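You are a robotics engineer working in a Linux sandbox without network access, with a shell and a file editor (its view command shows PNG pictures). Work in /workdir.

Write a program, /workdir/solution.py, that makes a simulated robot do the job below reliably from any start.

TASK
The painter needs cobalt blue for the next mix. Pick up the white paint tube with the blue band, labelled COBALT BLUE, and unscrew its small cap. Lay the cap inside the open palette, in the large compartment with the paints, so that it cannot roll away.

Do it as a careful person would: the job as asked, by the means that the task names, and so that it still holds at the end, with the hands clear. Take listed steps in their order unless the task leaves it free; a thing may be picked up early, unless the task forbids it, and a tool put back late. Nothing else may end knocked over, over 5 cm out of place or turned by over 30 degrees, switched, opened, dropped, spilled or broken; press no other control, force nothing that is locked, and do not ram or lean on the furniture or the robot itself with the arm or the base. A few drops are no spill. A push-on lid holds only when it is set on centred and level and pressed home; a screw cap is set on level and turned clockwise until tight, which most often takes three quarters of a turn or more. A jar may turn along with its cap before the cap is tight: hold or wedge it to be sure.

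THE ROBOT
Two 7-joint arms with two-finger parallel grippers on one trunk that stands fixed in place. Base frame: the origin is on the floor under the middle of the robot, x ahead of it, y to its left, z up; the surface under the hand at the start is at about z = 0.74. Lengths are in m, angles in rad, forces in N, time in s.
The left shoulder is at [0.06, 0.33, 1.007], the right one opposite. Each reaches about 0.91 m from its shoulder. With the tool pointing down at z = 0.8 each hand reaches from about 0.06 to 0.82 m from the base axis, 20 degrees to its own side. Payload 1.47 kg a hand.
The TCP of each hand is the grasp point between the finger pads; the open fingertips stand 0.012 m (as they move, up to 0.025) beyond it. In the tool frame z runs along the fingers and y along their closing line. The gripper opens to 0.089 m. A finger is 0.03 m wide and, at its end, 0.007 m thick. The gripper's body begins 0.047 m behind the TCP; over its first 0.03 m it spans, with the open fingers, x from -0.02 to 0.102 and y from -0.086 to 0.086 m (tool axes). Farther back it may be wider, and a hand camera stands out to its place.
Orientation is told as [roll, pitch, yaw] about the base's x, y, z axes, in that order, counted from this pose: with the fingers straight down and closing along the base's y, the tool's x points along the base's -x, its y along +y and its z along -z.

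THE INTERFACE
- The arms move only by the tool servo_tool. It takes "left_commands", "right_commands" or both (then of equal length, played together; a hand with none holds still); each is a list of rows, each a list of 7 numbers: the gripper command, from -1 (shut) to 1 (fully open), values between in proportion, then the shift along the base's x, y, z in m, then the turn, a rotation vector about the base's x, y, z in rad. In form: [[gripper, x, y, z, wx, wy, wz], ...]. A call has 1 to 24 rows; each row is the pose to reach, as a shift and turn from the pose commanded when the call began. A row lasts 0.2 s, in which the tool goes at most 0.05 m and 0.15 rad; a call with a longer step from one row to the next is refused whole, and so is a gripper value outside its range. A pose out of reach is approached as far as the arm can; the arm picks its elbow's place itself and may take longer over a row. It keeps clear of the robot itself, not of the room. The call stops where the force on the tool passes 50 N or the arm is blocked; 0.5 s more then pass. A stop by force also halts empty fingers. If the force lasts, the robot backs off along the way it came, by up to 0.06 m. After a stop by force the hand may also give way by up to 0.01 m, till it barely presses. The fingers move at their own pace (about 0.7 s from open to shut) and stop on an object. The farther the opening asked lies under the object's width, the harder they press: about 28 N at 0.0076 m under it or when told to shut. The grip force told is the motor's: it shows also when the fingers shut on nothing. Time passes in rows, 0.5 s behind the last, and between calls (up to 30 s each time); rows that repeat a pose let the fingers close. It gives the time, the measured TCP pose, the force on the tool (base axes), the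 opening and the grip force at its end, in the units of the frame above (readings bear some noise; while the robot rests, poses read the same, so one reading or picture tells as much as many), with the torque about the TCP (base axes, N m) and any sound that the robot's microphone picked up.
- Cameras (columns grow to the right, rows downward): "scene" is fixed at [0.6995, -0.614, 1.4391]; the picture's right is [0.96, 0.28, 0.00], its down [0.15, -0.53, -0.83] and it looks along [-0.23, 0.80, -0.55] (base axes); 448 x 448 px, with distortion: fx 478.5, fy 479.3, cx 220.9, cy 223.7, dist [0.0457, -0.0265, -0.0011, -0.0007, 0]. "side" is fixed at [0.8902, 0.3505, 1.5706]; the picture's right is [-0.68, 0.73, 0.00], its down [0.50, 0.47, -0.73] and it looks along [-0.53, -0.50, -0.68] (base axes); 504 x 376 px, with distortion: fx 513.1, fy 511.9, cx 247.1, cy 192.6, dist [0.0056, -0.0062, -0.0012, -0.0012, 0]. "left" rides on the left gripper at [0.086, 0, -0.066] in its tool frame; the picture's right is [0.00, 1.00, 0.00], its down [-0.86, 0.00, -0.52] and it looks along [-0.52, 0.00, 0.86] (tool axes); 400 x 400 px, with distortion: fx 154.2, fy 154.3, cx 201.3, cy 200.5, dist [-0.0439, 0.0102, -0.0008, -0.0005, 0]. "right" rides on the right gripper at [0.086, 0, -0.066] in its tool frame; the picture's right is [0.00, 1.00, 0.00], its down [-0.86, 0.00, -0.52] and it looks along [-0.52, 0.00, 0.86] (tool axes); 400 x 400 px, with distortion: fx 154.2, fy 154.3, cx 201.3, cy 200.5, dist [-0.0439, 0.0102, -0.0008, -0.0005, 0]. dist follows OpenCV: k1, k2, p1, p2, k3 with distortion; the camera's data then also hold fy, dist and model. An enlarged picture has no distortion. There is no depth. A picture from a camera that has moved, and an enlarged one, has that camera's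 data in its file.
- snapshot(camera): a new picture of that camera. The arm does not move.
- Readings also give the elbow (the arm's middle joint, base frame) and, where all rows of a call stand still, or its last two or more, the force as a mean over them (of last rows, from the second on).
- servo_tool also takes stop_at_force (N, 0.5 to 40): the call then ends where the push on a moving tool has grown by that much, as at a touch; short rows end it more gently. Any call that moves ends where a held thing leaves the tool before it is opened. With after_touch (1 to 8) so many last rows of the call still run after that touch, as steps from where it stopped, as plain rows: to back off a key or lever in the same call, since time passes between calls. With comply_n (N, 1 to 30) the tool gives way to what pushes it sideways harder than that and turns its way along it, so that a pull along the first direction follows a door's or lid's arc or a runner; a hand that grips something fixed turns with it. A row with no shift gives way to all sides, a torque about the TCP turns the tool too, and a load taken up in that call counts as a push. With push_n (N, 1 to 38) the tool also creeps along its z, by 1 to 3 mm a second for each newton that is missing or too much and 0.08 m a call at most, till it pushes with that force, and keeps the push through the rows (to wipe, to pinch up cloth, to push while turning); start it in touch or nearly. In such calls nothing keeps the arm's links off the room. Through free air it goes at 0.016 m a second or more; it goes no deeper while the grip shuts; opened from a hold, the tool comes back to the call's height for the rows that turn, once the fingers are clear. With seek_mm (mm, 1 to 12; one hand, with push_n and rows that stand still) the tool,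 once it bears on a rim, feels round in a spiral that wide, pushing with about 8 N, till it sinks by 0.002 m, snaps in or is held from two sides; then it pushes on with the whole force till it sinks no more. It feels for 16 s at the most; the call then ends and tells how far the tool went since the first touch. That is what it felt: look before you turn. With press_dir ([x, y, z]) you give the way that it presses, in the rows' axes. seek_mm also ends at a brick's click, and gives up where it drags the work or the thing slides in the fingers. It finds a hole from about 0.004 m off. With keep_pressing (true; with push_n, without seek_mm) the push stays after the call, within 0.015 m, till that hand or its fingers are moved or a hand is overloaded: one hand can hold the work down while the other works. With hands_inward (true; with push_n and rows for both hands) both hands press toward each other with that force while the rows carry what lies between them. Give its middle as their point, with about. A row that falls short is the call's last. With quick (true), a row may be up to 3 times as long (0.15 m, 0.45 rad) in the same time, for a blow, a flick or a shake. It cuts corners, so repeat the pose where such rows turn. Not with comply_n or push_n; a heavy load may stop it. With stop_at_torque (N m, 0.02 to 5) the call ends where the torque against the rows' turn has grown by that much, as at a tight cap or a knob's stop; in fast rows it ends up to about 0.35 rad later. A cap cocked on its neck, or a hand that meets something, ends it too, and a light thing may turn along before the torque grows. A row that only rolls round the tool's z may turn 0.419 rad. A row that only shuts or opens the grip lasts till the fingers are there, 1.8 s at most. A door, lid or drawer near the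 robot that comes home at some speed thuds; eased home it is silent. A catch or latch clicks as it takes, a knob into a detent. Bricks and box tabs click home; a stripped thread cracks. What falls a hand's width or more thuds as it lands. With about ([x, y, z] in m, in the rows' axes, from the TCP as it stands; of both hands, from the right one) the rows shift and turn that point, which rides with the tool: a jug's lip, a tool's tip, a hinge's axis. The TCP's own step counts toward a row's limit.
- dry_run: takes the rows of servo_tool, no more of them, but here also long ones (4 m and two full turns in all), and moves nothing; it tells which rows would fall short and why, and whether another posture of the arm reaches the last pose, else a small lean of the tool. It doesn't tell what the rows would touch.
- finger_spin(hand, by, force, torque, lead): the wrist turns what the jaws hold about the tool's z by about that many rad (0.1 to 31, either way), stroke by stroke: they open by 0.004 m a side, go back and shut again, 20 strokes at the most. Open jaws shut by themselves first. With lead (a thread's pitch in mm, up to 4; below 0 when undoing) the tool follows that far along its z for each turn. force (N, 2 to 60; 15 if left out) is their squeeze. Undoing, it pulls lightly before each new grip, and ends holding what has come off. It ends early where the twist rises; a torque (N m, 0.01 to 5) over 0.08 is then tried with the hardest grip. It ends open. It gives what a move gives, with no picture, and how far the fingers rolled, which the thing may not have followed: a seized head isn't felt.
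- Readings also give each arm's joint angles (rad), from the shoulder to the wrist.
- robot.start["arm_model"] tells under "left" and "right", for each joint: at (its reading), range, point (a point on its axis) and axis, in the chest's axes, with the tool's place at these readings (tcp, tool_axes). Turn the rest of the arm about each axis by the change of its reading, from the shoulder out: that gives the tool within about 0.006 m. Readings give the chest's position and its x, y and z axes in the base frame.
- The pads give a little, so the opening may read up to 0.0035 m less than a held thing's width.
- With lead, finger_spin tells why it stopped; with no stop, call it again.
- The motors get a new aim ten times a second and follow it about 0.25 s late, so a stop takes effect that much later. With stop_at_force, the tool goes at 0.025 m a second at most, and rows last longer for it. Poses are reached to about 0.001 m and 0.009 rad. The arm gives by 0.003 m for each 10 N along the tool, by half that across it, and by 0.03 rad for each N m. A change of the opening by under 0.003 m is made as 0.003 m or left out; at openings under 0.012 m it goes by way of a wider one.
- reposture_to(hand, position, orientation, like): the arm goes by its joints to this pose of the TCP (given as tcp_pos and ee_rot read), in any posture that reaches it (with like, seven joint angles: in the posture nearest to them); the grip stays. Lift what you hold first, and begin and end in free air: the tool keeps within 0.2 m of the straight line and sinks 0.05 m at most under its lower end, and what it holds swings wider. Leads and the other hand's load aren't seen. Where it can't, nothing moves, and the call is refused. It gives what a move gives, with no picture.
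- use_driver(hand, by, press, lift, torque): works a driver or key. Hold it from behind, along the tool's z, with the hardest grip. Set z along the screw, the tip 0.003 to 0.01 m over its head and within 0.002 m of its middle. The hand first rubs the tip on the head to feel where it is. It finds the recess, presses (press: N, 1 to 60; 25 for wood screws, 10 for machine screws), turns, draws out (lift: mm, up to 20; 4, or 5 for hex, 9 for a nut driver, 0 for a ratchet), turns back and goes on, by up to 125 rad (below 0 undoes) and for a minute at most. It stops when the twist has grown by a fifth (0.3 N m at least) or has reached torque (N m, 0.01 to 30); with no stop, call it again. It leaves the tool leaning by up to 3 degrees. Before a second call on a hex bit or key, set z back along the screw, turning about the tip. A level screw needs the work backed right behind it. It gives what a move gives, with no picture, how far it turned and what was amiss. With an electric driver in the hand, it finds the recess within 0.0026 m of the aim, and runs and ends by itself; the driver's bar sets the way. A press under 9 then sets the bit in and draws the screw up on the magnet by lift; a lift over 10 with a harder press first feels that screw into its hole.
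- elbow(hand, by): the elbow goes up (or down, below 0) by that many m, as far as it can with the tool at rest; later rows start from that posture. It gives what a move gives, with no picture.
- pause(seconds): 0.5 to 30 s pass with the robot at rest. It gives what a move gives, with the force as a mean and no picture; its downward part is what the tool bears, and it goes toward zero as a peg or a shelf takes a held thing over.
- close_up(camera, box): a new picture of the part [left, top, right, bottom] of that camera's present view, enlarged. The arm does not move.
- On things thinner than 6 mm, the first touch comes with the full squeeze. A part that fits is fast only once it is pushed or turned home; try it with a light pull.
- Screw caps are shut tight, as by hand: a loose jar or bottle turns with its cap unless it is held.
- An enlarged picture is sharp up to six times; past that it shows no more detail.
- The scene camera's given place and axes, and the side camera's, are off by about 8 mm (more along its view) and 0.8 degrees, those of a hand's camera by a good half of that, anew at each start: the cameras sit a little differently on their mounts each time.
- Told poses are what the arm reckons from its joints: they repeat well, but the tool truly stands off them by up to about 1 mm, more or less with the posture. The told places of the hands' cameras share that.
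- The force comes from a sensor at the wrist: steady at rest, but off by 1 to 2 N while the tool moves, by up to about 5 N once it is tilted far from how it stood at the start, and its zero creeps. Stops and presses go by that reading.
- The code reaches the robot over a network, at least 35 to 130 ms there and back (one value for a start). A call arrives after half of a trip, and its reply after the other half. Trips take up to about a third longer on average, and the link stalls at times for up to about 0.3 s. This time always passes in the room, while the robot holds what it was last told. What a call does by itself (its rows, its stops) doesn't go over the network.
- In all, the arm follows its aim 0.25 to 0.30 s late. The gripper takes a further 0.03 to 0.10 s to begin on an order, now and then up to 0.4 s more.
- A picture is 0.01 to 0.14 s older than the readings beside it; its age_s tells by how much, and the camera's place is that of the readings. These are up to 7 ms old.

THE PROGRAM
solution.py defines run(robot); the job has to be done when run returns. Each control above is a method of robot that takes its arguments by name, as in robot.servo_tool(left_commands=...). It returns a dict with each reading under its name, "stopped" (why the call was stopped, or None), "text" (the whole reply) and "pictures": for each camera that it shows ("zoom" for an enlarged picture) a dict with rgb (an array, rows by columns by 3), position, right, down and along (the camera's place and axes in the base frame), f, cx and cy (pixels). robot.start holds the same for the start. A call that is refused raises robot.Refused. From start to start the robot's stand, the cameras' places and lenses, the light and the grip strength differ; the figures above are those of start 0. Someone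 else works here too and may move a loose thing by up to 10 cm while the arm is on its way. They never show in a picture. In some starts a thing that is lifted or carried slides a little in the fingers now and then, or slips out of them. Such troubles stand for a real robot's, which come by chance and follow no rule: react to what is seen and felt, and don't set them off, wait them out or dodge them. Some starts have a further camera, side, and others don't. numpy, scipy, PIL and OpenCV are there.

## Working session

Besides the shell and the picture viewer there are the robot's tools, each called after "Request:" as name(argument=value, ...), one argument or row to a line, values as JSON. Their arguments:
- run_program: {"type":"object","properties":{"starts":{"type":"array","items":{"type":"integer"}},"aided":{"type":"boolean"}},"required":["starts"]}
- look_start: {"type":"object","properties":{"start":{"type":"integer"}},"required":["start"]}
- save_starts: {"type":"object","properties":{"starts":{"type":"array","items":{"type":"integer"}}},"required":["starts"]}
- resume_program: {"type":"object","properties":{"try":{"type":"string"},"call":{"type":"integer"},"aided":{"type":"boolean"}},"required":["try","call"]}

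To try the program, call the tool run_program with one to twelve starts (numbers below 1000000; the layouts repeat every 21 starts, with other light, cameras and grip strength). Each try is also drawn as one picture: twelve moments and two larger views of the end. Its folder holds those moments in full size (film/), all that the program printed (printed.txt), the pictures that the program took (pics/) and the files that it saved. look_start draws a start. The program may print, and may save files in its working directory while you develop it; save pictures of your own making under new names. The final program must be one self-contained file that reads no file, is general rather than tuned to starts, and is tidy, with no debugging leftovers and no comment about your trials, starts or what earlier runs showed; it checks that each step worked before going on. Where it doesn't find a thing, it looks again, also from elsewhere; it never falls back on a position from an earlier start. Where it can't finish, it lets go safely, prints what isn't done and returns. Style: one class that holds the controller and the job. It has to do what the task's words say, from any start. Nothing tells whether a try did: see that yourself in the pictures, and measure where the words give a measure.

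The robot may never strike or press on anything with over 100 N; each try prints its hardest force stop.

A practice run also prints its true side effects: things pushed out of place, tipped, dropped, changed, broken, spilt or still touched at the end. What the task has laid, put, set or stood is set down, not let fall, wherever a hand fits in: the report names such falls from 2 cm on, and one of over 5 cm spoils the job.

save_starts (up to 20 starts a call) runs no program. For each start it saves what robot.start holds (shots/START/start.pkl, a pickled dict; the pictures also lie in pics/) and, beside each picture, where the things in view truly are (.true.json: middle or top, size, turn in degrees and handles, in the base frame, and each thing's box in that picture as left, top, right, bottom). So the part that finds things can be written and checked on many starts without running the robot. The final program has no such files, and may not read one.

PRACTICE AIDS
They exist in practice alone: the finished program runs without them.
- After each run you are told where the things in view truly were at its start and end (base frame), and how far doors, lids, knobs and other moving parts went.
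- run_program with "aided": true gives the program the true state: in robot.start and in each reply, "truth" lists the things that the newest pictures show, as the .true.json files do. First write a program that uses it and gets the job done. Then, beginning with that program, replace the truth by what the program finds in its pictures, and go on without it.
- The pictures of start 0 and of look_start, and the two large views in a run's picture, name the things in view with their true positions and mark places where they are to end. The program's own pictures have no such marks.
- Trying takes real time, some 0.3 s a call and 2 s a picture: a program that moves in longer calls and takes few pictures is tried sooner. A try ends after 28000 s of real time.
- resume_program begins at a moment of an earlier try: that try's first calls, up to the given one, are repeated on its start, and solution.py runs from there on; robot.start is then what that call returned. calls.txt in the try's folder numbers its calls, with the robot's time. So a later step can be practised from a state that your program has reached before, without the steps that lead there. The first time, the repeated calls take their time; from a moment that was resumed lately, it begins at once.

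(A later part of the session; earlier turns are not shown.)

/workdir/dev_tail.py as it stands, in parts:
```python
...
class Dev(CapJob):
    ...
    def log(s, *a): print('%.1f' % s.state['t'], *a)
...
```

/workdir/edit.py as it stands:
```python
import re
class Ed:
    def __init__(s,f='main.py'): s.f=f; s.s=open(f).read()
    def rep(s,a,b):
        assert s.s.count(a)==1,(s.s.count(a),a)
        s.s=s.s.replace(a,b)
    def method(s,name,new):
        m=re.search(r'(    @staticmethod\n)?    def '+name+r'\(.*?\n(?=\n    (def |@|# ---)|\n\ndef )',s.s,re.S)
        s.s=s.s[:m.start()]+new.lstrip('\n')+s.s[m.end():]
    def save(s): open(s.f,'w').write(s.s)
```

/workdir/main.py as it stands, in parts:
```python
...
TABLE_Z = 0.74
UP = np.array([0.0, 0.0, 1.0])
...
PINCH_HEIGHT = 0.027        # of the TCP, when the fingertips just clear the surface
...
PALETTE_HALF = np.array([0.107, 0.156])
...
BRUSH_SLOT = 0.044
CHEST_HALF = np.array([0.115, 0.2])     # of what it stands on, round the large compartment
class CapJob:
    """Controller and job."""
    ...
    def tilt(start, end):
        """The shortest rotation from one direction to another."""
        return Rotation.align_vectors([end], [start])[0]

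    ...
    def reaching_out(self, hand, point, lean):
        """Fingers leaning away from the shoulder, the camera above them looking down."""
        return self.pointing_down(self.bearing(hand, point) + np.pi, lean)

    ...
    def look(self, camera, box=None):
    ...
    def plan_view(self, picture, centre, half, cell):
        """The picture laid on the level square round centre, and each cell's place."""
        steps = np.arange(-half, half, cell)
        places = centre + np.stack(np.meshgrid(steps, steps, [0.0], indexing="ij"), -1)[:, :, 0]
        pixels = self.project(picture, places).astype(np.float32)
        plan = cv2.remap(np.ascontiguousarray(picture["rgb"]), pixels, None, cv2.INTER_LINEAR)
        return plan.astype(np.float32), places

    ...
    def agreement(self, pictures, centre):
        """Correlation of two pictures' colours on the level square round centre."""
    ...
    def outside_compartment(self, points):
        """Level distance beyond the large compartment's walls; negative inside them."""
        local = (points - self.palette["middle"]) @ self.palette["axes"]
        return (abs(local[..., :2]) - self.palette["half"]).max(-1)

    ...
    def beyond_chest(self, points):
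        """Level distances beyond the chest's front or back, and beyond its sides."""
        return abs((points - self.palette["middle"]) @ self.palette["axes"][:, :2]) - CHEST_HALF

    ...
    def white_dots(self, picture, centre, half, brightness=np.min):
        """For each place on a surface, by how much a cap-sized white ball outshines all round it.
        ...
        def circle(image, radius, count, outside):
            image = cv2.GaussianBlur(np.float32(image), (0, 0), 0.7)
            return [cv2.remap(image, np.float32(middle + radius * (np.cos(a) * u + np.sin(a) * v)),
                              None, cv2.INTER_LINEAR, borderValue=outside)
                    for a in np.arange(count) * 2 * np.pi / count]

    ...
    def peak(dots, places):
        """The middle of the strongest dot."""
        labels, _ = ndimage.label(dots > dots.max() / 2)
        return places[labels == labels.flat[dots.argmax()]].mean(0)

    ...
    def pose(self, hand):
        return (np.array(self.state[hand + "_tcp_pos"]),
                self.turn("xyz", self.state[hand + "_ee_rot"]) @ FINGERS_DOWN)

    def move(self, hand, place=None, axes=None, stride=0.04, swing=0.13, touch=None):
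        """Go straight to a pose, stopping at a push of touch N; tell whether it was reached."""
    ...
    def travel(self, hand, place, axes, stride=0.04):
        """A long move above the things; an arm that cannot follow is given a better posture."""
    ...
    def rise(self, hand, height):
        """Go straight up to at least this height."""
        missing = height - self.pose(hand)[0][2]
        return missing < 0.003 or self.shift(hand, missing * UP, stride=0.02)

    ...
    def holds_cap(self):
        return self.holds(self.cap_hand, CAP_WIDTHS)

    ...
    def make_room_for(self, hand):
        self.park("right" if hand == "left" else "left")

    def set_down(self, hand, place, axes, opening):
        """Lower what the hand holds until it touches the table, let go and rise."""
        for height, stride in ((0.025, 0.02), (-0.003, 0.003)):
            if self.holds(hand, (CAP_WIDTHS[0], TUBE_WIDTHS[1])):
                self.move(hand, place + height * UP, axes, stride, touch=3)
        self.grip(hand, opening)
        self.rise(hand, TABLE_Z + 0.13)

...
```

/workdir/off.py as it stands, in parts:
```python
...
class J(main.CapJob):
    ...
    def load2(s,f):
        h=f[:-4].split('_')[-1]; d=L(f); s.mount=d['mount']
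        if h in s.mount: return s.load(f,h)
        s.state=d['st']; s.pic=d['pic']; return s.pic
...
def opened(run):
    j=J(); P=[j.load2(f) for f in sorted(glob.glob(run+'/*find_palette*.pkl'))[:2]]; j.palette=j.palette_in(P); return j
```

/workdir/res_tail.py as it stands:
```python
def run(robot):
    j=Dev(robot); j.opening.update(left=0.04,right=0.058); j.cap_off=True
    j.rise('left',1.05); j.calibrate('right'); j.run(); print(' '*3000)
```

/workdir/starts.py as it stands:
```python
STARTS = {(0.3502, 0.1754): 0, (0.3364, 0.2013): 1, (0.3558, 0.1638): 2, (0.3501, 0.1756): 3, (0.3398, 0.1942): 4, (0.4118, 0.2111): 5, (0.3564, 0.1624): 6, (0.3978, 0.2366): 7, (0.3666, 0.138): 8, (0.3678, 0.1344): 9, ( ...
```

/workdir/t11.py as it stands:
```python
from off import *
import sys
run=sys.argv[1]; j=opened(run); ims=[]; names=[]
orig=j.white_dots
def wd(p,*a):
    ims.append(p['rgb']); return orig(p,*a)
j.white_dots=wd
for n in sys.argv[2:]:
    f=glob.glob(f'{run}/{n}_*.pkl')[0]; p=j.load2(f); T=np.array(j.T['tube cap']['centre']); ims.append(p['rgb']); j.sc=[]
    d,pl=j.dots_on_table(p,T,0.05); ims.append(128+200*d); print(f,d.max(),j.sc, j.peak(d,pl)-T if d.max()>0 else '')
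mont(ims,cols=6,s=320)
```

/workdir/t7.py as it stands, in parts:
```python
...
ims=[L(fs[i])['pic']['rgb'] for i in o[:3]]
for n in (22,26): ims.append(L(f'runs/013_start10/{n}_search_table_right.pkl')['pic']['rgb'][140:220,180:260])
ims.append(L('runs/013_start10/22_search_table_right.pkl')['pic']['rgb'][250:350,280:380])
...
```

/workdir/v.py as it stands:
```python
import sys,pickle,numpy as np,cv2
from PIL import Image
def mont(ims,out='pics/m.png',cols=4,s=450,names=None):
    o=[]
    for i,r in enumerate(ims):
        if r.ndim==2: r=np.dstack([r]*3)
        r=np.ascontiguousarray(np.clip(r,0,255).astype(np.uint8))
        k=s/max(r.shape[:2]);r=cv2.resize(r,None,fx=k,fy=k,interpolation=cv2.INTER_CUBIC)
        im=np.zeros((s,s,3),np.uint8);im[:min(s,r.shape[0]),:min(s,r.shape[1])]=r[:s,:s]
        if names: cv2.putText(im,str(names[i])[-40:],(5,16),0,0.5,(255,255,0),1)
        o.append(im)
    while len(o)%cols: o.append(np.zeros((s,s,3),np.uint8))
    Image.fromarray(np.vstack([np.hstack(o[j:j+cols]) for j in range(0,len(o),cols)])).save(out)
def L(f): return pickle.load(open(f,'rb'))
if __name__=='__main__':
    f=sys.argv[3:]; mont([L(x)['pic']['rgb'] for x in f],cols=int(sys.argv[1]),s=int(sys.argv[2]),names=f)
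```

View /workdir/pics/m.png

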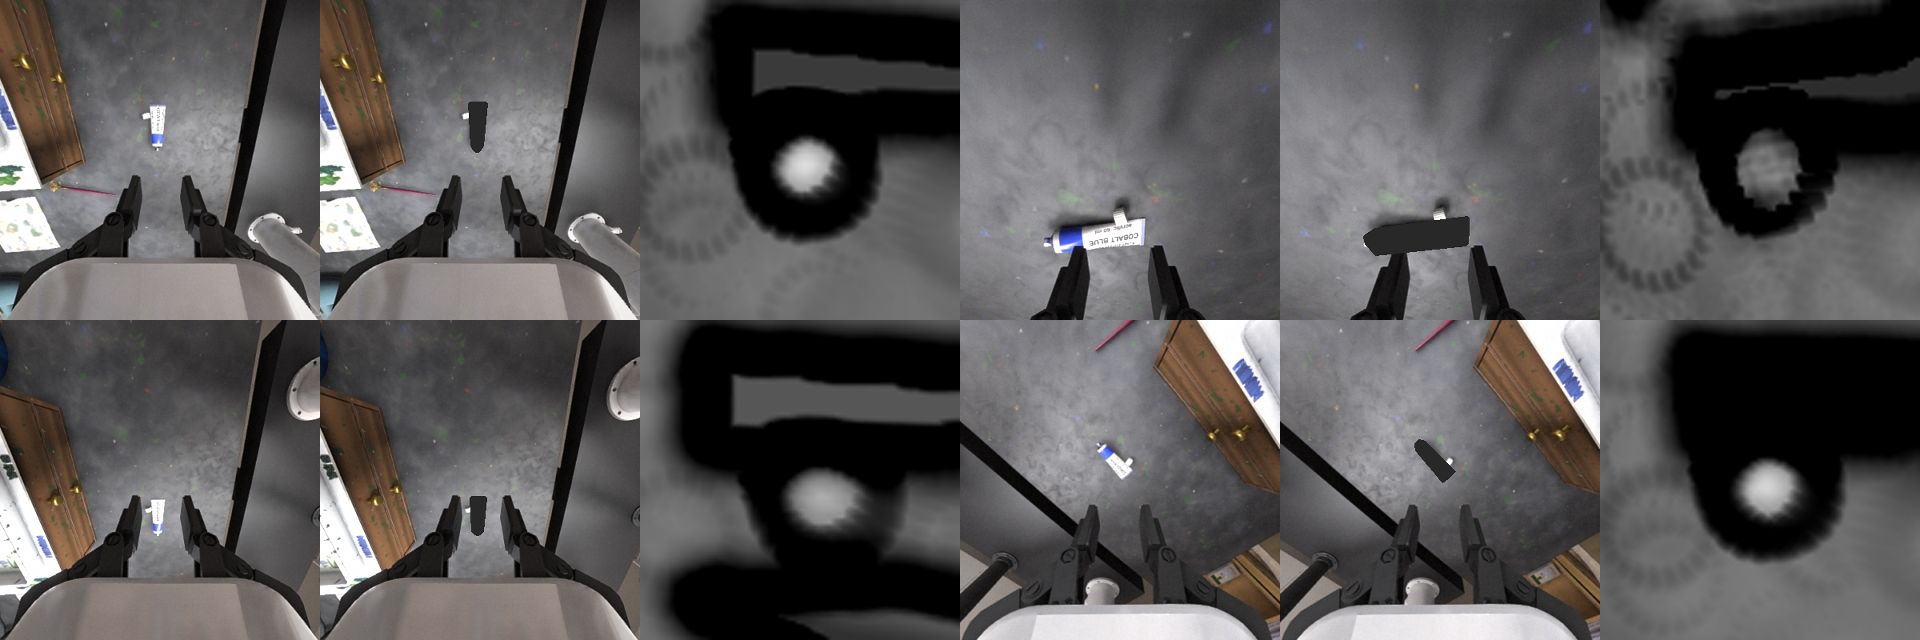

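```bash
cd /workdir; cat > e4.py <<'E'
from edit import Ed
e=Ed()
e.rep('''            picture = dict(picture, rgb=np.where(mask[..., None], np.uint8(40), picture["rgb"]))
''','''            rgb = picture["rgb"].copy()
            rgb[mask] = np.median(rgb[ndimage.binary_dilation(mask, iterations=8) & ~mask], 0)
            picture = dict(picture, rgb=rgb)
''')
e.rep('''            if dots.max() < 0.15:''','''            if dots.max() < 0.09:''')
e.rep('''        for _ in range(2):      # a move ends early if the cap slips out
''','''        if lean > 0.3 and self.holds_cap():     # a shallow grip: take the cap anew in the open
            clear = self.pose(hand)[0] - 0.09 * toward + 0.02 * UP
            self.move(hand, clear, stride=0.01, touch=4)
            self.set_down(hand, np.array([*clear[:2], TABLE_Z + PINCH_HEIGHT]),
                          self.upright(axes), 0.04)
        for _ in range(2):      # a move ends early if the cap slips out
''')
e.rep('''self.tilt(axes[:, 2], -UP).as_matrix() @ axes)''','''self.upright(axes))''')
e.rep('''    @staticmethod
    def bearing(''','''    def upright(self, axes):
        return self.tilt(axes[:, 2], -UP).as_matrix() @ axes

    @staticmethod
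    def bearing(''')
e.save()
E
python3 e4.py; python3 t11.py runs/019_start102 13 14 16 18 19| cut -c1-70,240-; python3 t9.py | grep -v cap_in_pal | grep -v start10 | cut -c1-150; cat main.py dev_tail.py res_tail.py > solution.py
```

```text
runs/019_start102/13_table_views_right.pkl 0.41522019883311495 [(np.fl
runs/019_start102/14_pick_cap_left.pkl 0.20764237284054918 [(np.float6
runs/019_start102/16_table_views_right.pkl 0.23910485938318451 [(np.fl
runs/019_start102/18_table_views_left.pkl 0.4080836766469886 [(np.floa
runs/019_start102/19_pick_cap_left.pkl 0.17976667709810926 [(np.float6
014_start12/27_table_views_right.pkl best 0.03 [ 0.516 -0.131] 2nd 0.03 [ 0.258 -0.01 ] truth [[0.584, 0.158, 0.746]] at truth -0.18 1.1s
014_start12/28_table_views_left.pkl best 0.49 [0.585 0.159] 2nd 0.04 [ 0.506 -0.077] truth [[0.584, 0.158, 0.746]] at truth 0.49 0.9s
014_start12/29_table_views_right.pkl best 0.02 [ 0.424 -0.342] 2nd 0.01 [ 0.486 -0.295] truth [[0.584, 0.158, 0.746]] at truth -2.42 0.8s
014_start12/30_table_views_left.pkl best 0.64 [0.583 0.156] 2nd 0.04 [0.456 0.322] truth [[0.584, 0.158, 0.746]] at truth 0.64 0.9s
014_start12/31_pick_cap_left.pkl best 0.78 [0.586 0.157] 2nd 0.02 [0.518 0.212] truth [[0.584, 0.158, 0.746]] at truth 0.78 0.1s
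014_start12/34_table_views_right.pkl best 0.04 [ 0.516 -0.134] 2nd 0.03 [ 0.258 -0.01 ] truth []  0.9s
014_start12/35_table_views_left.pkl best 0.05 [ 0.506 -0.077] 2nd 0.03 [0.392 0.136] truth [[0.442, -0.412, 0.749]] at truth -2.42 0.9s
014_start12/36_table_views_right.pkl best 0.90 [ 0.441 -0.409] 2nd 0.02 [ 0.424 -0.342] truth [[0.442, -0.412, 0.749]] at truth 0.90 0.8s
014_start12/37_table_views_left.pkl best 0.04 [0.459 0.325] 2nd 0.02 [0.503 0.102] truth [[0.442, -0.412, 0.749]] at truth -2.42 1.0s
014_start12/38_table_views_scene.pkl best 0.77 [ 0.451 -0.409] 2nd 0.16 [-0.02  -0.335] truth [[0.442, -0.412, 0.749]] at truth 0.77 0.9s
014_start14/22_table_views_right.pkl best 0.81 [0.598 0.052] 2nd 0.04 [ 0.516 -0.184] truth [[0.598, 0.051, 0.746]] at truth 0.81 1.0s
014_start14/23_table_views_left.pkl best 0.74 [0.6   0.055] 2nd 0.04 [0.297 0.052] truth [[0.598, 0.051, 0.746]] at truth 0.74 0.8s
014_start14/24_pick_cap_left.pkl best 0.62 [0.594 0.054] 2nd -0.05 [0.531 0.117] truth [[0.598, 0.051, 0.746]] at truth 0.62 0.1s
014_start14/25_pick_cap_left.pkl best 0.72 [0.595 0.054] 2nd -0.04 [0.529 0.117] truth [[0.598, 0.051, 0.746]] at truth 0.72 0.1s
014_start15/27_table_views_right.pkl best 0.05 [ 0.516 -0.181] 2nd 0.04 [0.233 0.042] truth [[0.351, 0.327, 0.746]] at truth -2.42 1.0s
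014_start15/28_table_views_left.pkl best 0.24 [0.347 0.327] 2nd 0.05 [0.297 0.05 ] truth [[0.351, 0.327, 0.746]] at truth 0.24 0.8s
014_start15/29_table_views_right.pkl best 0.03 [ 0.483 -0.345] 2nd 0.01 [ 0.709 -0.365] truth [[0.351, 0.327, 0.746]] at truth -2.42 0.8s
014_start15/30_table_views_left.pkl best 0.35 [0.35  0.327] 2nd 0.02 [0.454 0.278] truth [[0.351, 0.327, 0.746]] at truth 0.35 0.7s
014_start15/31_pick_cap_left.pkl best 0.45 [0.354 0.328] 2nd -0.01 [0.299 0.363] truth [[0.351, 0.327, 0.746]] at truth 0.45 0.1s
014_start9/27_table_views_right.pkl best 0.03 [ 0.57  -0.186] 2nd 0.02 [ 0.312 -0.02 ] truth []  0.9s
014_start9/28_table_views_left.pkl best 0.64 [ 0.699 -0.295] 2nd 0.05 [0.285 0.047] truth [[0.698, -0.296, 0.749]] at truth 0.64 0.9s
014_start9/29_table_views_right.pkl best 0.83 [ 0.702 -0.298] 2nd 0.03 [ 0.116 -0.347] truth [[0.698, -0.296, 0.749]] at truth 0.83 0.5s
014_start9/30_pick_cap_right.pkl best 0.56 [ 0.702 -0.294] 2nd -0.02 [ 0.671 -0.267] truth [[0.698, -0.296, 0.749]] at truth 0.56 0.1s
014_start9/33_table_views_right.pkl best 0.03 [ 0.565 -0.184] 2nd 0.02 [ 0.555 -0.124] truth []  1.0s
014_start9/34_table_views_left.pkl best 0.64 [ 0.699 -0.295] 2nd 0.03 [0.285 0.047] truth []  0.9s
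014_start9/35_table_views_right.pkl best 0.82 [ 0.702 -0.298] 2nd 0.02 [ 0.565 -0.188] truth [[0.698, -0.296, 0.749]] at truth 0.82 0.6s
014_start9/36_pick_cap_right.pkl best 0.57 [ 0.702 -0.293] 2nd -0.03 [ 0.667 -0.267] truth [[0.698, -0.296, 0.749]] at truth 0.57 0.1s
014_start9/39_table_views_right.pkl best 0.04 [ 0.565 -0.184] 2nd 0.02 [ 0.315 -0.02 ] truth []  0.9s
014_start9/40_table_views_left.pkl best 0.61 [ 0.699 -0.295] 2nd 0.03 [0.285 0.047] truth [[0.698, -0.296, 0.749]] at truth 0.61 0.9s
014_start9/41_table_views_right.pkl best 0.83 [ 0.702 -0.295] 2nd 0.01 [ 0.327 -0.404] truth [[0.698, -0.296, 0.749]] at truth 0.83 0.6s
014_start9/42_pick_cap_right.pkl best 0.59 [ 0.702 -0.294] 2nd -0.03 [ 0.67  -0.267] truth [[0.698, -0.296, 0.749]] at truth 0.59 0.1s
014_start9/45_table_views_right.pkl best 0.04 [ 0.565 -0.184] 2nd 0.02 [ 0.555 -0.124] truth []  0.9s
014_start9/46_table_views_left.pkl best 0.60 [ 0.699 -0.295] 2nd 0.03 [0.285 0.047] truth []  0.9s
014_start9/47_table_views_right.pkl best 0.88 [ 0.702 -0.298] 2nd 0.02 [ 0.585 -0.34 ] truth [[0.698, -0.296, 0.749]] at truth 0.88 0.6s
014_start9/48_table_views_left.pkl best 0.05 [0.067 0.389] 2nd 0.02 [0.575 0.174] truth []  1.2s
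014_start9/49_table_views_scene.pkl best 0.02 [0.268 0.04 ] 2nd 0.01 [0.278 0.122] truth []  0.9s
```

Request:
resume_program(
  try="015_start102",
  call=55,
  aided=true,
)

```text
start 102: the program ran to its end; ended at 340 s after 100 calls; force stops 0; side effects: none; picture: runs/020_start102/film.png
truly, at the start (base frame, m): paint tube middle [0.43, 0.005, 0.748], turned -180.0 degrees
truly, at the end (base frame, m): paint tube middle [0.429, 0.004, 0.748], turned 179.0 degrees; water mister middle [0.57, 0.54, 0.852], turned -90.0 degrees; rigger brush middle [0.763, -0.257, 0.914], turned 5.0 degrees; paint tube middle [0.636, 0.384, 0.748], turned 98.0 degrees; detail brush middle [0.771, -0.266, 0.901], turned 5.0 degrees; round brush middle [0.773, -0.246, 0.901], turned 5.0 degrees; tube cap middle [0.69, 0.392, 0.756], turned 98.0 degrees
truly, parts that move: upper paint drawer slides from 0 (shut) to 155 (open) mm: 0 at the start, 0 to 0 on the way, 0 at the end; palette lid turns from 0 (shut) to 109 (open) degrees: 109 at the start, 109 to 109 on the way, 109 at the end; lower paint drawer slides from 0 (shut) to 155 (open) mm: 0 at the start, 0 to 0 on the way, 0 at the end; bucket handle turns from -36 (shut) to 100 (open) degrees: -36 at the start, -36 to -36 on the way, -36 at the end; easel frame turns from 0 (shut) to 7 (open) degrees: 0 at the start, 0 to 0 on the way, 0 at the end
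```

```bash
cd /workdir; grep -v "  fit" runs/020_start102/printed.txt | cut -c1-200 | sed -n 25,90p; grep -n " 20[0-6]\." runs/019_start102/calls.txt
```

```text
183.7 LOOK 10_pick_cap_right {'paint tube': [0.429, 0.004, 0.748], 'tube cap': [0.648, -0.228, 0.749]}
190.6 move right False [0.6307, -0.2284, 0.769] j7 -2.714 F [-0.3, -0.5, 0.6] Tz 0.01 w 0.0399 0.1   cap [-6.8 -1.3 25.5] 116.0 90 stopped in row 13 (right hand): the force on the tool changed by as m
191.4 move right True [0.6304, -0.2283, 0.7697] j7 -2.714 F [-0.2, -0.3, 0.3] Tz 0.01 w 0.0399 0.0   cap [-6.7 -1.4 26.3] 116.0 90  
192.7 move right False [0.6336, -0.2284, 0.7695] j7 -2.714 F [-0.8, -0.5, -0.1] Tz 0.03 w 0.0399 0.1   cap [-4.  -1.  24.7] 116.0 90 stopped in row 4 (right hand): the force on the tool changed by as 
194.7 grip right [0.024 0.   ] [0.6331, -0.2284, 0.7709] j7 -2.714 F [-0.3, 0.2, -0.1] Tz 0.02 w 0.0172 25.9   cap [-5.8  0.8 27.1] 98.0 91  
196.5 move right True [0.6329, -0.2291, 0.7894] j7 -2.726 F [-1.7, -0.2, -2.4] Tz 0.05 w 0.0172 26.2   cap [-5.7  0.5 27.7] 98.0 91  
200.8 move right True [0.5442, -0.2364, 0.8098] j7 -2.609 F [0.0, -0.6, 0.5] Tz 0.02 w 0.0172 25.8   cap [-5.7  0.8 27. ] 98.0 91  
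202.3 move right True [0.5432, -0.2374, 0.7924] j7 -2.944 F [0.2, -0.5, -0.3] Tz 0.01 w 0.0172 26.6   cap [-5.7 -0.1 27.4] 72.0 65  
204.4 move right False [0.5427, -0.2381, 0.7774] j7 -2.932 F [0.1, -0.1, 0.2] Tz 0.01 w 0.0172 25.7   cap [-6.2  0.6 27.4] 72.0 65 stopped in row 7 (right hand): the force on the tool changed by as mu
205.6 grip right [0.04] [0.5435, -0.2371, 0.7774] j7 -2.941 F [0.2, 0.0, 0.1] Tz 0.01 w 0.0399 0.1   cap [-4.  -6.4 28.4] 95.0 90  
207.2 move right True [0.5427, -0.2376, 0.87] j7 -2.997 F [-0.6, -0.1, 0.3] Tz 0.01 w 0.0399 0.0   
208.8 move right True [0.5133, -0.235, 0.9876] j7 -3.04 F [0.3, -0.2, -0.3] Tz 0.01 w 0.0399 0.0   
208.8 == pick_cap False
217.5 move right True [0.4198, 0.0594, 0.9803] j7 2.58 F [0.6, 0.1, 0.3] Tz 0.01 w 0.0399 0.1   
217.5 LOOK 11_table_views_right {'paint tube': [0.429, 0.004, 0.748], 'tube cap': [0.548, -0.243, 0.749]}
220.2 move right True [0.4201, -0.1402, 0.98] j7 2.217 F [0.1, 0.4, 0.0] Tz 0.00 w 0.0399 0.0   
220.2 LOOK 12_table_views_right {'paint tube': [0.429, 0.004, 0.748], 'tube cap': [0.548, -0.243, 0.749]}
220.2 == find_loose_cap [ 0.5485 -0.2421  0.748 ]
221.9 grip right [0.04] [0.4202, -0.1397, 0.9802] j7 2.22 F [0.1, 0.1, -0.1] Tz 0.00 w 0.0399 0.0   
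229.9 move right True [0.5378, -0.2367, 0.9888] j7 -2.536 F [-0.6, 0.3, -0.1] Tz 0.01 w 0.0399 0.1   
236.2 move right True [0.5375, -0.2371, 0.8469] j7 -2.552 F [-0.1, -0.1, -0.1] Tz 0.01 w 0.0399 0.1   cap [-12.2  -1.3  97.9] 95.0 90  
236.2 LOOK 13_pick_cap_right {'paint tube': [0.429, 0.004, 0.748], 'tube cap': [0.548, -0.243, 0.749]}
243.3 move right False [0.5384, -0.2394, 0.7646] j7 -2.562 F [-0.2, 0.1, 0.0] Tz 0.01 w 0.0399 0.1   cap [-10.3   0.5  15.6] 95.0 90 stopped in row 14 (right hand): the force on the tool changed by as
244.1 move right True [0.5389, -0.2391, 0.7656] j7 -2.562 F [-0.2, 0.1, -0.1] Tz 0.01 w 0.0399 0.0   cap [-9.9  0.1 16.6] 95.0 90  
245.9 move right True [0.5493, -0.2442, 0.7652] j7 -2.576 F [-0.2, 0.0, 0.1] Tz 0.01 w 0.0399 0.1   cap [ 1.6  0.6 16.2] 95.0 90  
247.9 grip right [0.024 0.   ] [0.5494, -0.2442, 0.7653] j7 -2.576 F [-0.1, 0.0, 0.2] Tz 0.01 w 0.0204 25.4   cap [ 1.3 -0.4 16.3] 93.0 90  
249.9 move right True [0.5488, -0.244, 0.7858] j7 -2.571 F [0.0, 0.3, -0.2] Tz 0.02 w 0.0204 25.8   cap [ 1.6 -0.7 16.8] 92.0 90  
251.0 move right False [0.5448, -0.2418, 0.8659] j7 -2.557 F [-0.3, 0.1, -0.4] Tz 0.01 w 0.0 20.3  stopped in row 3 (right hand): the held thing left the tool; the commanded pose is now the measured o
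252.6 move right True [0.5371, -0.2372, 0.9882] j7 -2.541 F [-0.2, 0.0, 0.4] Tz 0.02 w 0.0 20.1   
252.6 == pick_cap False
260.6 move right True [0.4211, 0.0595, 0.9805] j7 2.527 F [-0.1, -0.1, -0.2] Tz 0.02 w 0.0 20.6   
260.6 LOOK 14_table_views_right {'paint tube': [0.429, 0.004, 0.748], 'tube cap': [0.498, -0.011, 0.749]}
260.6 == find_loose_cap [ 0.4983 -0.0087  0.748 ]
264.2 move right True [0.3893, -0.3294, 1.0596] j7 1.768 F [0.2, 0.5, -0.1] Tz 0.02 w 0.0 20.5   
265.8 grip left [0.04] [0.3894, 0.3492, 1.0799] j7 -0.525 F [-0.2, 0.0, -0.1] Tz -0.01 w 0.0399 0.1   
270.6 move left True [0.4868, -0.0083, 0.9883] j7 -2.484 F [-0.5, 0.2, 0.3] Tz -0.01 w 0.0399 0.0   
276.8 move left True [0.4862, -0.0084, 0.8474] j7 -2.48 F [-0.4, -0.1, 0.1] Tz -0.02 w 0.0399 0.0   cap [-12.   -2.4  98.4] 84.0 90  
276.8 LOOK 15_pick_cap_left {'paint tube': [0.429, 0.004, 0.748], 'tube cap': [0.498, -0.011, 0.749]}
284.4 move left False [0.4851, -0.01, 0.7641] j7 -2.464 F [-0.2, -0.1, 0.8] Tz -0.01 w 0.0399 0.1  tube [56.3 13.  16.2] 179.0 82  cap [-12.9  -0.8  15.1] 84.0 90 stopped in row 15 (left hand): the fo
285.2 move left True [0.4851, -0.0101, 0.765] j7 -2.464 F [-0.1, 0.0, 0.2] Tz -0.01 w 0.0399 0.1  tube [56.3 13.1 17.1] 179.0 82  cap [-12.9  -0.7  16. ] 84.0 90  
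287.0 move left True [0.4971, -0.0108, 0.7651] j7 -2.477 F [-0.6, 0.0, 0.1] Tz -0.01 w 0.0399 0.0  tube [68.3 13.7 17.2] 179.0 82  cap [-0.9 -0.2 16.1] 84.0 90  
289.0 grip left [0.024 0.   ] [0.497, -0.0109, 0.7651] j7 -2.477 F [-0.7, 0.1, 0.2] Tz -0.01 w 0.0177 25.5  tube [68.2 13.8 17.2] 179.0 82  cap [-2.  -0.1 16.1] 92.0 90  
290.8 move left True [0.4974, -0.0103, 0.7856] j7 -2.477 F [-0.3, 0.0, 0.2] Tz -0.01 w 0.0177 26.6  tube [68.5 13.2 37.7] 179.0 82  cap [-1.6  0.3 16.6] 92.0 90  
292.7 move left True [0.4856, -0.0086, 0.9871] j7 -2.47 F [-0.3, 0.3, -0.1] Tz -0.01 w 0.0177 25.3   cap [-1.5 -0.4 16.1] 92.0 90  
292.7 == pick_cap True
292.7 == free_spot [ 0.7824 -0.1058  0.899 ]
297.7 move left True [0.4765, -0.096, 0.9675] j7 0.796 F [-0.7, 0.2, 0.0] Tz -0.02 w 0.0177 25.5   cap [-0.7 -0.1 16.7] -45.0 129  
300.3 move left True [0.6674, -0.0961, 0.9673] j7 0.192 F [-0.5, 0.1, 0.1] Tz -0.01 w 0.0177 25.9   cap [-0.5 -0.3 16.6] -45.0 129  
300.3 LOOK 16_lay_cap_left {'paint tube': [0.429, 0.004, 0.748], 'tube cap': [0.675, -0.101, 0.953]}
302.1 move left True [0.7655, -0.0959, 0.9665] j7 0.049 F [-0.6, 0.0, -0.2] Tz -0.01 w 0.0177 25.7   cap [-0.7 -0.1 16.7] -45.0 129  
305.2 move left False [0.7654, -0.0959, 0.926] j7 0.056 F [-0.6, 0.3, 0.5] Tz -0.01 w 0.0177 25.8   cap [-0.3 -0.1 16.4] -45.0 129 stopped in row 13 (left hand): the force on the tool changed by as mu
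306.2 grip left [0.032] [0.7654, -0.0958, 0.9257] j7 0.056 F [-0.5, 0.3, -0.1] Tz -0.01 w 0.0316 0.1   cap [-13.7  -0.1  18.1] -37.0 180  
307.5 move left True [0.7653, -0.0966, 0.9824] j7 0.047 F [-0.5, 0.0, 0.1] Tz -0.00 w 0.0316 0.0   cap [-49.5  -0.9  62.1] -37.0 180  
307.5 == lay_cap None
308.5 grip left [0.04] [0.7658, -0.0962, 0.9824] j7 0.047 F [-0.7, 0.0, -0.1] Tz -0.01 w 0.0396 0.0   cap [-49.6  -0.3  62. ] -37.0 180  
310.9 move left True [0.6681, -0.0669, 1.0488] j7 0.119 F [-0.5, 0.2, 0.1] Tz -0.00 w 0.0396 0.1   
310.9 LOOK 17_cap_in_palette_left {'paint tube': [0.429, 0.004, 0.748], 'tube cap': [0.766, -0.096, 0.903]}
312.2 move left True [0.6297, -0.135, 1.079] j7 0.293 F [-0.5, 0.1, -0.1] Tz -0.01 w 0.0396 0.1   
312.2 LOOK 18_cap_in_palette_left {'paint tube': [0.429, 0.004, 0.748], 'tube cap': [0.766, -0.096, 0.903]}
312.2 == cap_in_palette False
315.8 move left True [0.3891, 0.3504, 1.0807] j7 -0.473 F [-0.7, 0.0, 0.4] Tz -0.01 w 0.0396 0.0   
319.1 move right True [0.4204, 0.0594, 0.9796] j7 2.519 F [-0.2, 0.0, 0.0] Tz 0.01 w 0.0 20.4   
319.1 LOOK 19_table_views_right {'paint tube': [0.429, 0.004, 0.748], 'tube cap': [0.766, -0.096, 0.903]}
322.5 move right True [0.4196, -0.139, 0.9803] j7 2.248 F [-0.2, 0.3, 0.3] Tz 0.01 w 0.0 20.3   
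322.5 LOOK 20_table_views_right {'paint tube': [0.429, 0.004, 0.748], 'tube cap': [0.766, -0.096, 0.903]}
325.2 move right True [0.4198, -0.3402, 0.9794] j7 1.89 F [0.4, 0.2, -0.1] Tz 0.01 w 0.0 20.6   
88:88 201.0 s servo_tool
89:89 202.2 s servo_tool
90:90 205.4 s servo_tool
91:91 205.5 s close_up
92:92 206.9 s servo_tool
93:93 206.9 s close_up
```

```bash
cd /workdir; cat > t12.py <<'E'
from off import *
import sys
ims=[]
for f in sys.argv[1:]:
    j=opened(f.rsplit('/',1)[0]); mid=j.palette['middle']; p=j.load2(f)
    before=np.maximum(*(j.white_dots(q,mid,0.17)[0] for q in j.palette['pictures'])); before=np.maximum(main.ndimage.maximum_filter(before,13),0)
    d,pl=j.white_dots(p,mid,0.17); T=np.array(j.T['tube cap']['centre']); i=np.linalg.norm(pl-T,axis=2)<0.012
    print(f,d[i].max(),before[i].max())
    ims+=[p['rgb'],j.plan_view(p,mid,0.1,0.0005)[0],j.plan_view(j.palette['pictures'][-1],mid,0.1,0.0005)[0],128+300*d]
mont(ims,cols=4,s=420)
E
python3 t12.py runs/020_start102/1[78]_*.pkl
```

```text
runs/020_start102/17_cap_in_palette_left.pkl -0.06287603741375336 0.020790107166632613
runs/020_start102/18_cap_in_palette_left.pkl -0.03685427594762691 0.020790107166632613
```

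View /workdir/pics/m.png

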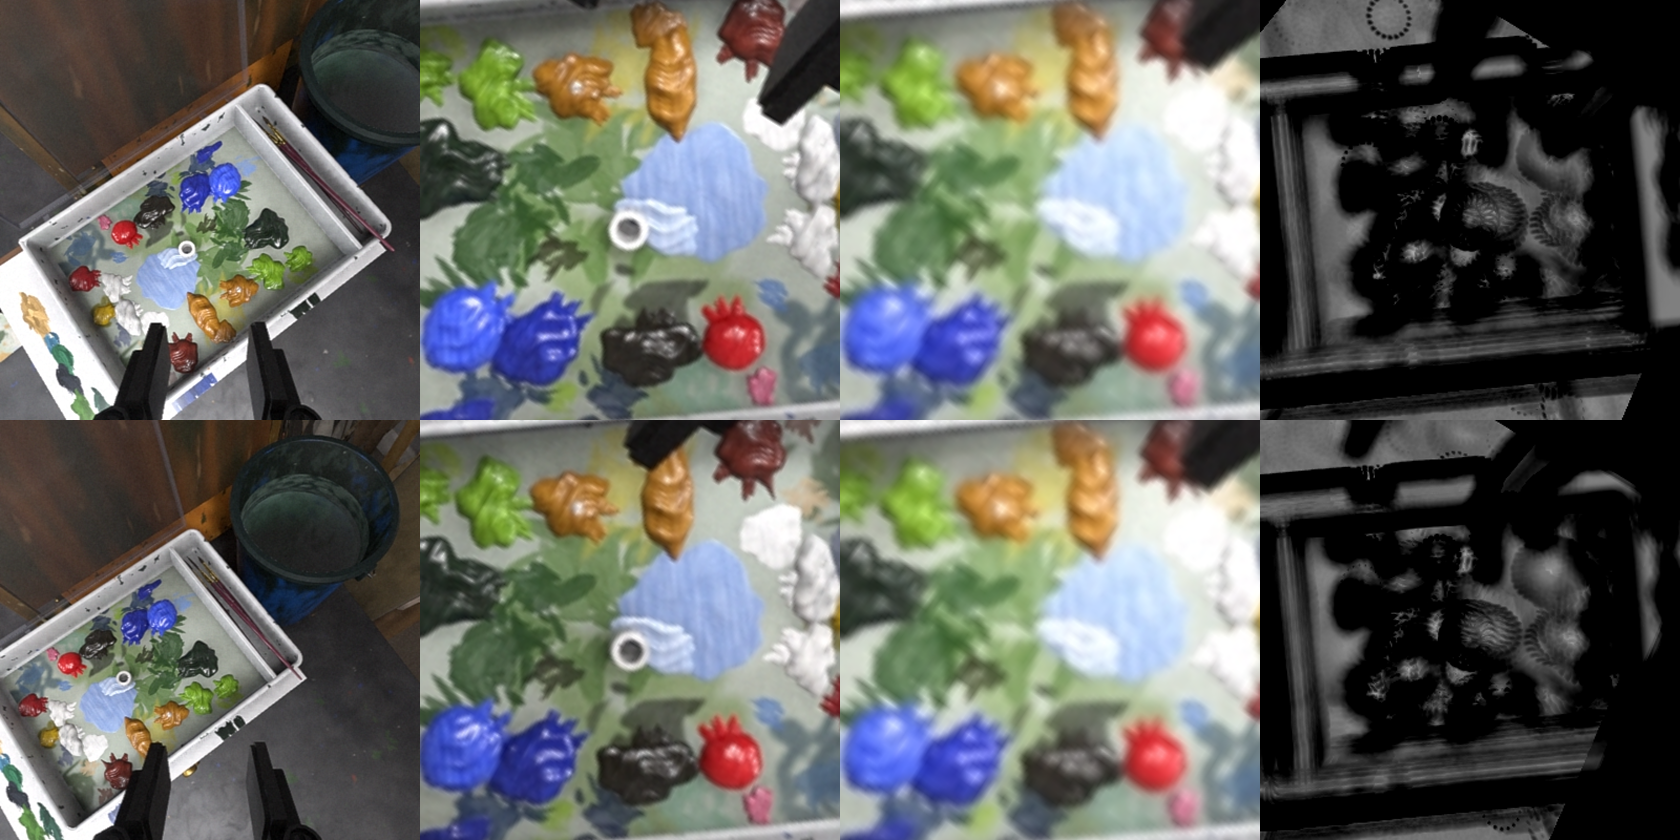

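```bash
cd /workdir; cat > t13.py <<'E'
from off import *
from scipy import ndimage
def change(j,a,b):
    cell=0.001
    (before,places),(after,_)=(j.plan_view(p,j.palette['middle'],0.16,cell) for p in (a,b))
    seen=ndimage.minimum_filter(before.any(2)&after.any(2),13)&(j.outside_compartment(places)<-0.008)
    before,after=(np.log(cv2.GaussianBlur(p,(0,0),1)+40) for p in (before,after))
    after-=np.median((after-before)[seen],0)
    k=np.ones((3,3))
    ch=np.maximum(after-cv2.dilate(before,k),cv2.erode(before,k)-after).max(2).clip(0)*seen
    return (cv2.GaussianBlur(ch,(0,0),5)-cv2.GaussianBlur(ch,(0,0),15))*seen,places
ims=[]
for r,a,b in (('014_start14',20,26),('014_start12',25,32),('014_start12',26,33),('014_start9',31,37),('014_start9',32,44),('013_start10',24,45),('020_start102',6,17),('020_start102',7,18)):
    j=opened('runs/'+r); A,B=(j.load2(glob.glob('runs/%s/%02d_*.pkl'%(r,n))[0]) for n in (a,b))
    for p in (A,B): p['rgb']=p['rgb'][:290]
    c,pl=change(j,A,B); best=pl.reshape(-1,3)[c.argmax()]
    print(r,a,b,'%.3f'%c.max(),best,'2nd %.3f'%c[np.linalg.norm(pl-best,axis=2)>0.03].max()); ims.append(c*1500)
mont(ims,cols=4,s=320)
E
python3 t13.py
```

```text
014_start14 20 26 0.470 [ 0.7721 -0.1288  0.9003] 2nd 0.052
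014_start12 25 32 0.008 [ 0.6845 -0.118   0.8996] 2nd 0.008
014_start12 26 33 0.010 [ 0.7445 -0.138   0.8996] 2nd 0.008
014_start9 31 37 0.012 [ 0.8172 -0.2037  0.9017] 2nd 0.010
014_start9 32 44 0.015 [ 0.8802 -0.1477  0.9017] 2nd 0.013
013_start10 24 45 0.452 [0.6928 0.064  0.8987] 2nd 0.324
020_start102 6 17 0.188 [ 0.7694 -0.1008  0.899 ] 2nd 0.021
020_start102 7 18 0.183 [ 0.7684 -0.0988  0.899 ] 2nd 0.028
```

```bash
cd /workdir; cat > e5.py <<'E'
from edit import Ed
e=Ed()
e.rep('''        return {"middle": floor + toward_paints * BRUSH_SLOT / 2, "axes": axes,
                "half": PALETTE_HALF - [0, BRUSH_SLOT / 2], "pictures": pictures}
''','''        return {"middle": floor + toward_paints * BRUSH_SLOT / 2, "axes": axes}
''')
e.method('outside_compartment','''
    def beyond(self, half, points):
        """Distances beyond the front or back, and the sides, of a box round the compartment."""
        return abs((points - self.palette["middle"]) @ self.palette["axes"][:, :2]) - half

    def outside_compartment(self, points):
        """Level distance beyond the large compartment's walls; negative inside them."""
        return self.beyond(PALETTE_HALF - [0, BRUSH_SLOT / 2], points).max(-1)
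''')
e.method('beyond_chest','''
    def new_in_palette(self, picture):
        """Whether one small thing, and nothing else, has appeared in the large compartment."""
        (before, places), (after, _) = (self.plan_view(view, self.palette["middle"], 0.16, 0.001)
                                        for view in (self.palette["view"], picture))
        seen = ndimage.minimum_filter(before.any(2) & after.any(2), 13)
        seen &= self.outside_compartment(places) < -0.008
        before, after = (np.log(cv2.GaussianBlur(plan, (0, 0), 1) + 40) for plan in (before, after))
        after -= np.median((after - before)[seen], 0)
        change = np.maximum(after - cv2.dilate(before, None), cv2.erode(before, None) - after)
        change = change.max(2).clip(0) * seen
        change = cv2.GaussianBlur(change, (0, 0), 5) - cv2.GaussianBlur(change, (0, 0), 15)
        elsewhere = np.linalg.norm(places - self.peak(change, places), axis=2) > 0.03
        return change.max() > max(0.05, 2 * change[elsewhere].max())
''')
e.s=e.s.replace('self.beyond_chest(','self.beyond(CHEST_HALF, ')
e.s=e.s.replace('self.palette["pictures"][-1]','self.palette["view"]')
e.rep('''    def white_dots(self, picture, centre, half, brightness=np.min):
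        """For each place on a surface, by how much a cap-sized white ball outshines all round it.

        With brightness np.max, strong colours beside the ball count against it too.
        """
        _, places = self.plan_view(picture, centre + 0.008 * UP, half, max(0.001, half / 250))
''','''    def white_dots(self, picture, around, half):
        """For each place on the table, by how much a cap-sized white ball outshines all round it."""
        centre = [*around[:2], TABLE_Z + 0.008]
        _, places = self.plan_view(picture, centre, half, max(0.001, half / 250))
''')
e.rep('circle(brightness(rgb, 2),','circle(rgb.max(2),')
e.rep('self.white_dots(picture, np.array([*around[:2], TABLE_Z]), half, np.max)','self.white_dots(picture, around, half)')
e.rep('''            if self.palette is not None:
                return
        raise RuntimeError("the palette was not found")
''','''            if self.palette is not None:
                self.palette["view"] = self.view_palette(hand)
                return
        raise RuntimeError("the palette was not found")

    def view_palette(self, hand):
        """A close picture of the large compartment, always taken from the same side."""
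        axes = self.reaching_out(hand, self.palette["middle"], 0.7)
        self.make_room_for(hand)
        self.travel(hand, self.palette["middle"] - 0.28 * axes[:, 2], axes)
        return self.look(hand, [115, 55, 285, 225])
''')
e.method('cap_in_palette','''
    def cap_in_palette(self):
        self.rise(self.cap_hand, self.palette["middle"][2] + 0.08)
        return self.new_in_palette(self.view_palette(self.palette["view"]["hand"]))
''')
e.save()
E
python3 e5.py
cat >> dev_tail.py <<'E'
_peak = CapJob.peak
def _p(s, d, pl):
    r = _peak(d, pl); s.log('  peak', sys._getframe(1).f_code.co_name, '%.3f' % d.max(), r, '2nd %.3f' % d[np.linalg.norm(pl - r, axis=2) > 0.03].max()); return r
Dev.peak = _p
def _a(s, *a):
    r = CapJob.agreement(s, *a)
    if sys._getframe(1).f_code.co_name == 'lay_cap': s.log('  agreement %.2f' % r)
    return r
Dev.agreement = _a
E
cat > plan.py <<'E'
PLAN = {
 17: ([], [(0.456, -0.02, 0.772, 10), (0.40, 0.3, 0.775, 10)]),
 21: ([], [(0.52, -0.1, 0.96, 35), (0.6, -0.1, 0.96, 35)]),
 22: ([], [(0.44, 0.2, 0.93, 35), (0.58, -0.06, 0.96, 35)]),
 23: ([], [(0.615, 0.02, 0.77, -27), (0.60, -0.12, 0.77, -27)]),
 24: ([(0.46, 0.0, 0.80, 90, 60)], [(0.46, 0.08, 0.93, 35)]),
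 25: ([], [(0.47, 0.1, 0.95, 35), (0.47, -0.05, 0.96, 35), (0.55, -0.05, 0.96, 35)]),
}
E
cat main.py dev_tail.py starts.py faults.py plan.py > solution.py; python3 -m pyflakes main.py 2>/dev/null; awk 'length>100' main.py
```

```text
        """For each place on the table, by how much a cap-sized white ball outshines all round it."""
```

Request:
run_program(
  starts=[17,21,22,23,24,25],
  aided=true,
)

```text
start 17: the program ran to its end; ended at 284 s after 130 calls; force stops 0; side effects: none; picture: runs/021_start17/film.png
truly, at the start (base frame, m): paint tube middle [0.43, 0.005, 0.748], turned -180.0 degrees; tube cap middle [0.43, 0.059, 0.756], turned -180.0 degrees
truly, at the end (base frame, m): paint tube middle [0.43, 0.005, 0.748], turned 180.0 degrees; water mister middle [0.57, 0.54, 0.852], turned -90.0 degrees; rigger brush middle [0.761, -0.256, 0.914], turned 5.0 degrees; paint tube middle [0.636, 0.384, 0.748], turned 98.0 degrees; detail brush middle [0.77, -0.266, 0.901], turned 5.0 degrees; round brush middle [0.772, -0.246, 0.901], turned 5.0 degrees
truly, parts that move: upper paint drawer slides from 0 (shut) to 155 (open) mm: 0 at the start, 0 to 0 on the way, 0 at the end; palette lid turns from 0 (shut) to 109 (open) degrees: 109 at the start, 109 to 109 on the way, 109 at the end; lower paint drawer slides from 0 (shut) to 155 (open) mm: 0 at the start, 0 to 0 on the way, 0 at the end; bucket handle turns from -36 (shut) to 100 (open) degrees: -36 at the start, -36 to -36 on the way, -36 at the end; easel frame turns from 0 (shut) to 7 (open) degrees: 0 at the start, 0 to 0 on the way, 0 at the end

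start 21: the program ran to its end; ended at 174 s after 76 calls; force stops 0; side effects: tube cobalt/cap on the floor; picture: runs/021_start21/film.png
truly, at the start (base frame, m): paint tube middle [0.48, 0.004, 0.748], turned -180.0 degrees; tube cap middle [0.48, 0.059, 0.756], turned -180.0 degrees
truly, at the end (base frame, m): paint tube middle [0.479, 0.004, 0.748], turned 180.0 degrees; water mister middle [0.62, 0.54, 0.852], turned -90.0 degrees; rigger brush middle [0.811, -0.257, 0.914], turned 5.0 degrees; paint tube middle [0.686, 0.384, 0.748], turned 98.0 degrees
truly, parts that move: upper paint drawer slides from 0 (shut) to 155 (open) mm: 0 at the start, 0 to 0 on the way, 0 at the end; palette lid turns from 0 (shut) to 109 (open) degrees: 109 at the start, 109 to 109 on the way, 109 at the end; lower paint drawer slides from 0 (shut) to 155 (open) mm: 0 at the start, 0 to 0 on the way, -0 at the end

start 22: the program ran to its end; ended at 359 s after 152 calls; force stops 0; side effects: tube cobalt/cap was dropped, not set down; picture: runs/021_start22/film.png
truly, at the start (base frame, m): paint tube middle [0.43, 0.054, 0.748], turned -180.0 degrees; tube cap middle [0.43, 0.109, 0.756], turned -180.0 degrees; rigger brush middle [0.761, -0.207, 0.914], turned 5.0 degrees
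truly, at the end (base frame, m): paint tube middle [0.429, 0.054, 0.748], turned 180.0 degrees; water mister middle [0.57, 0.59, 0.852], turned -90.0 degrees; rigger brush middle [0.761, -0.207, 0.914], turned 5.0 degrees; paint tube middle [0.636, 0.434, 0.748], turned 98.0 degrees; detail brush middle [0.77, -0.216, 0.901], turned 5.0 degrees; round brush middle [0.772, -0.196, 0.901], turned 5.0 degrees
truly, parts that move: upper paint drawer slides from 0 (shut) to 155 (open) mm: 0 at the start, 0 to 0 on the way, 0 at the end; palette lid turns from 0 (shut) to 109 (open) degrees: 109 at the start, 109 to 109 on the way, 109 at the end; lower paint drawer slides from 0 (shut) to 155 (open) mm: 0 at the start, 0 to 0 on the way, 0 at the end; easel frame turns from 0 (shut) to 7 (open) degrees: 0 at the start, 0 to 0 on the way, 0 at the end; bucket handle turns from -36 (shut) to 100 (open) degrees: -36 at the start, -36 to -36 on the way, -36 at the end

start 23: the program ran to its end; ended at 431 s after 178 calls; force stops 0; side effects: none; picture: runs/021_start23/film.png
truly, at the start (base frame, m): paint tube middle [0.43, 0.004, 0.748], turned -180.0 degrees; tube cap middle [0.43, 0.059, 0.756], turned -180.0 degrees
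truly, at the end (base frame, m): paint tube middle [0.429, 0.004, 0.748], turned -180.0 degrees; water mister middle [0.57, 0.54, 0.852], turned -90.0 degrees; rigger brush middle [0.761, -0.257, 0.914], turned 5.0 degrees; paint tube middle [0.636, 0.384, 0.748], turned 98.0 degrees; detail brush middle [0.769, -0.266, 0.901], turned 5.0 degrees; round brush middle [0.772, -0.246, 0.901], turned 5.0 degrees
truly, parts that move: upper paint drawer slides from 0 (shut) to 155 (open) mm: 0 at the start, 0 to 0 on the way, 0 at the end; palette lid turns from 0 (shut) to 109 (open) degrees: 109 at the start, 109 to 109 on the way, 109 at the end; lower paint drawer slides from 0 (shut) to 155 (open) mm: 0 at the start, 0 to 0 on the way, 0 at the end; bucket handle turns from -36 (shut) to 100 (open) degrees: -36 at the start, -36 to -36 on the way, -36 at the end; easel frame turns from 0 (shut) to 7 (open) degrees: 0 at the start, 0 to 0 on the way, 0 at the end

start 24: the program ran to its end; ended at 235 s after 106 calls; force stops 0; side effects: none; picture: runs/021_start24/film.png
truly, at the start (base frame, m): paint tube middle [0.48, 0.004, 0.748], turned -180.0 degrees; tube cap middle [0.48, 0.059, 0.756], turned -180.0 degrees
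truly, at the end (base frame, m): paint tube middle [0.487, 0.004, 0.748], turned -178.0 degrees; water mister middle [0.62, 0.54, 0.852], turned -90.0 degrees; rigger brush middle [0.811, -0.257, 0.914], turned 5.0 degrees
truly, parts that move: upper paint drawer slides from 0 (shut) to 155 (open) mm: 0 at the start, 0 to 0 on the way, 0 at the end; palette lid turns from 0 (shut) to 109 (open) degrees: 109 at the start, 109 to 109 on the way, 109 at the end; lower paint drawer slides from 0 (shut) to 155 (open) mm: 0 at the start, 0 to 0 on the way, 0 at the end; bucket handle turns from -36 (shut) to 100 (open) degrees: -36 at the start, -36 to -36 on the way, -36 at the end

start 25: the program ran to its end; ended at 432 s after 199 calls; force stops 0; side effects: none; picture: runs/021_start25/film.png
truly, at the start (base frame, m): paint tube middle [0.43, 0.055, 0.748], turned -180.0 degrees; tube cap middle [0.43, 0.109, 0.756], turned -180.0 degrees
truly, at the end (base frame, m): paint tube middle [0.43, 0.055, 0.748], turned -180.0 degrees; water mister middle [0.57, 0.59, 0.852], turned -90.0 degrees; rigger brush middle [0.761, -0.207, 0.914], turned 5.0 degrees; paint tube middle [0.636, 0.434, 0.748], turned 98.0 degrees; detail brush middle [0.77, -0.216, 0.901], turned 5.0 degrees; round brush middle [0.772, -0.196, 0.901], turned 5.0 degrees
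truly, parts that move: upper paint drawer slides from 0 (shut) to 155 (open) mm: 0 at the start, 0 to 0 on the way, 0 at the end; palette lid turns from 0 (shut) to 109 (open) degrees: 109 at the start, 109 to 109 on the way, 109 at the end; lower paint drawer slides from 0 (shut) to 155 (open) mm: 0 at the start, 0 to 2.6 on the way, 2.6 at the end; easel frame turns from 0 (shut) to 7 (open) degrees: 0 at the start, 0 to 0 on the way, 0 at the end
```

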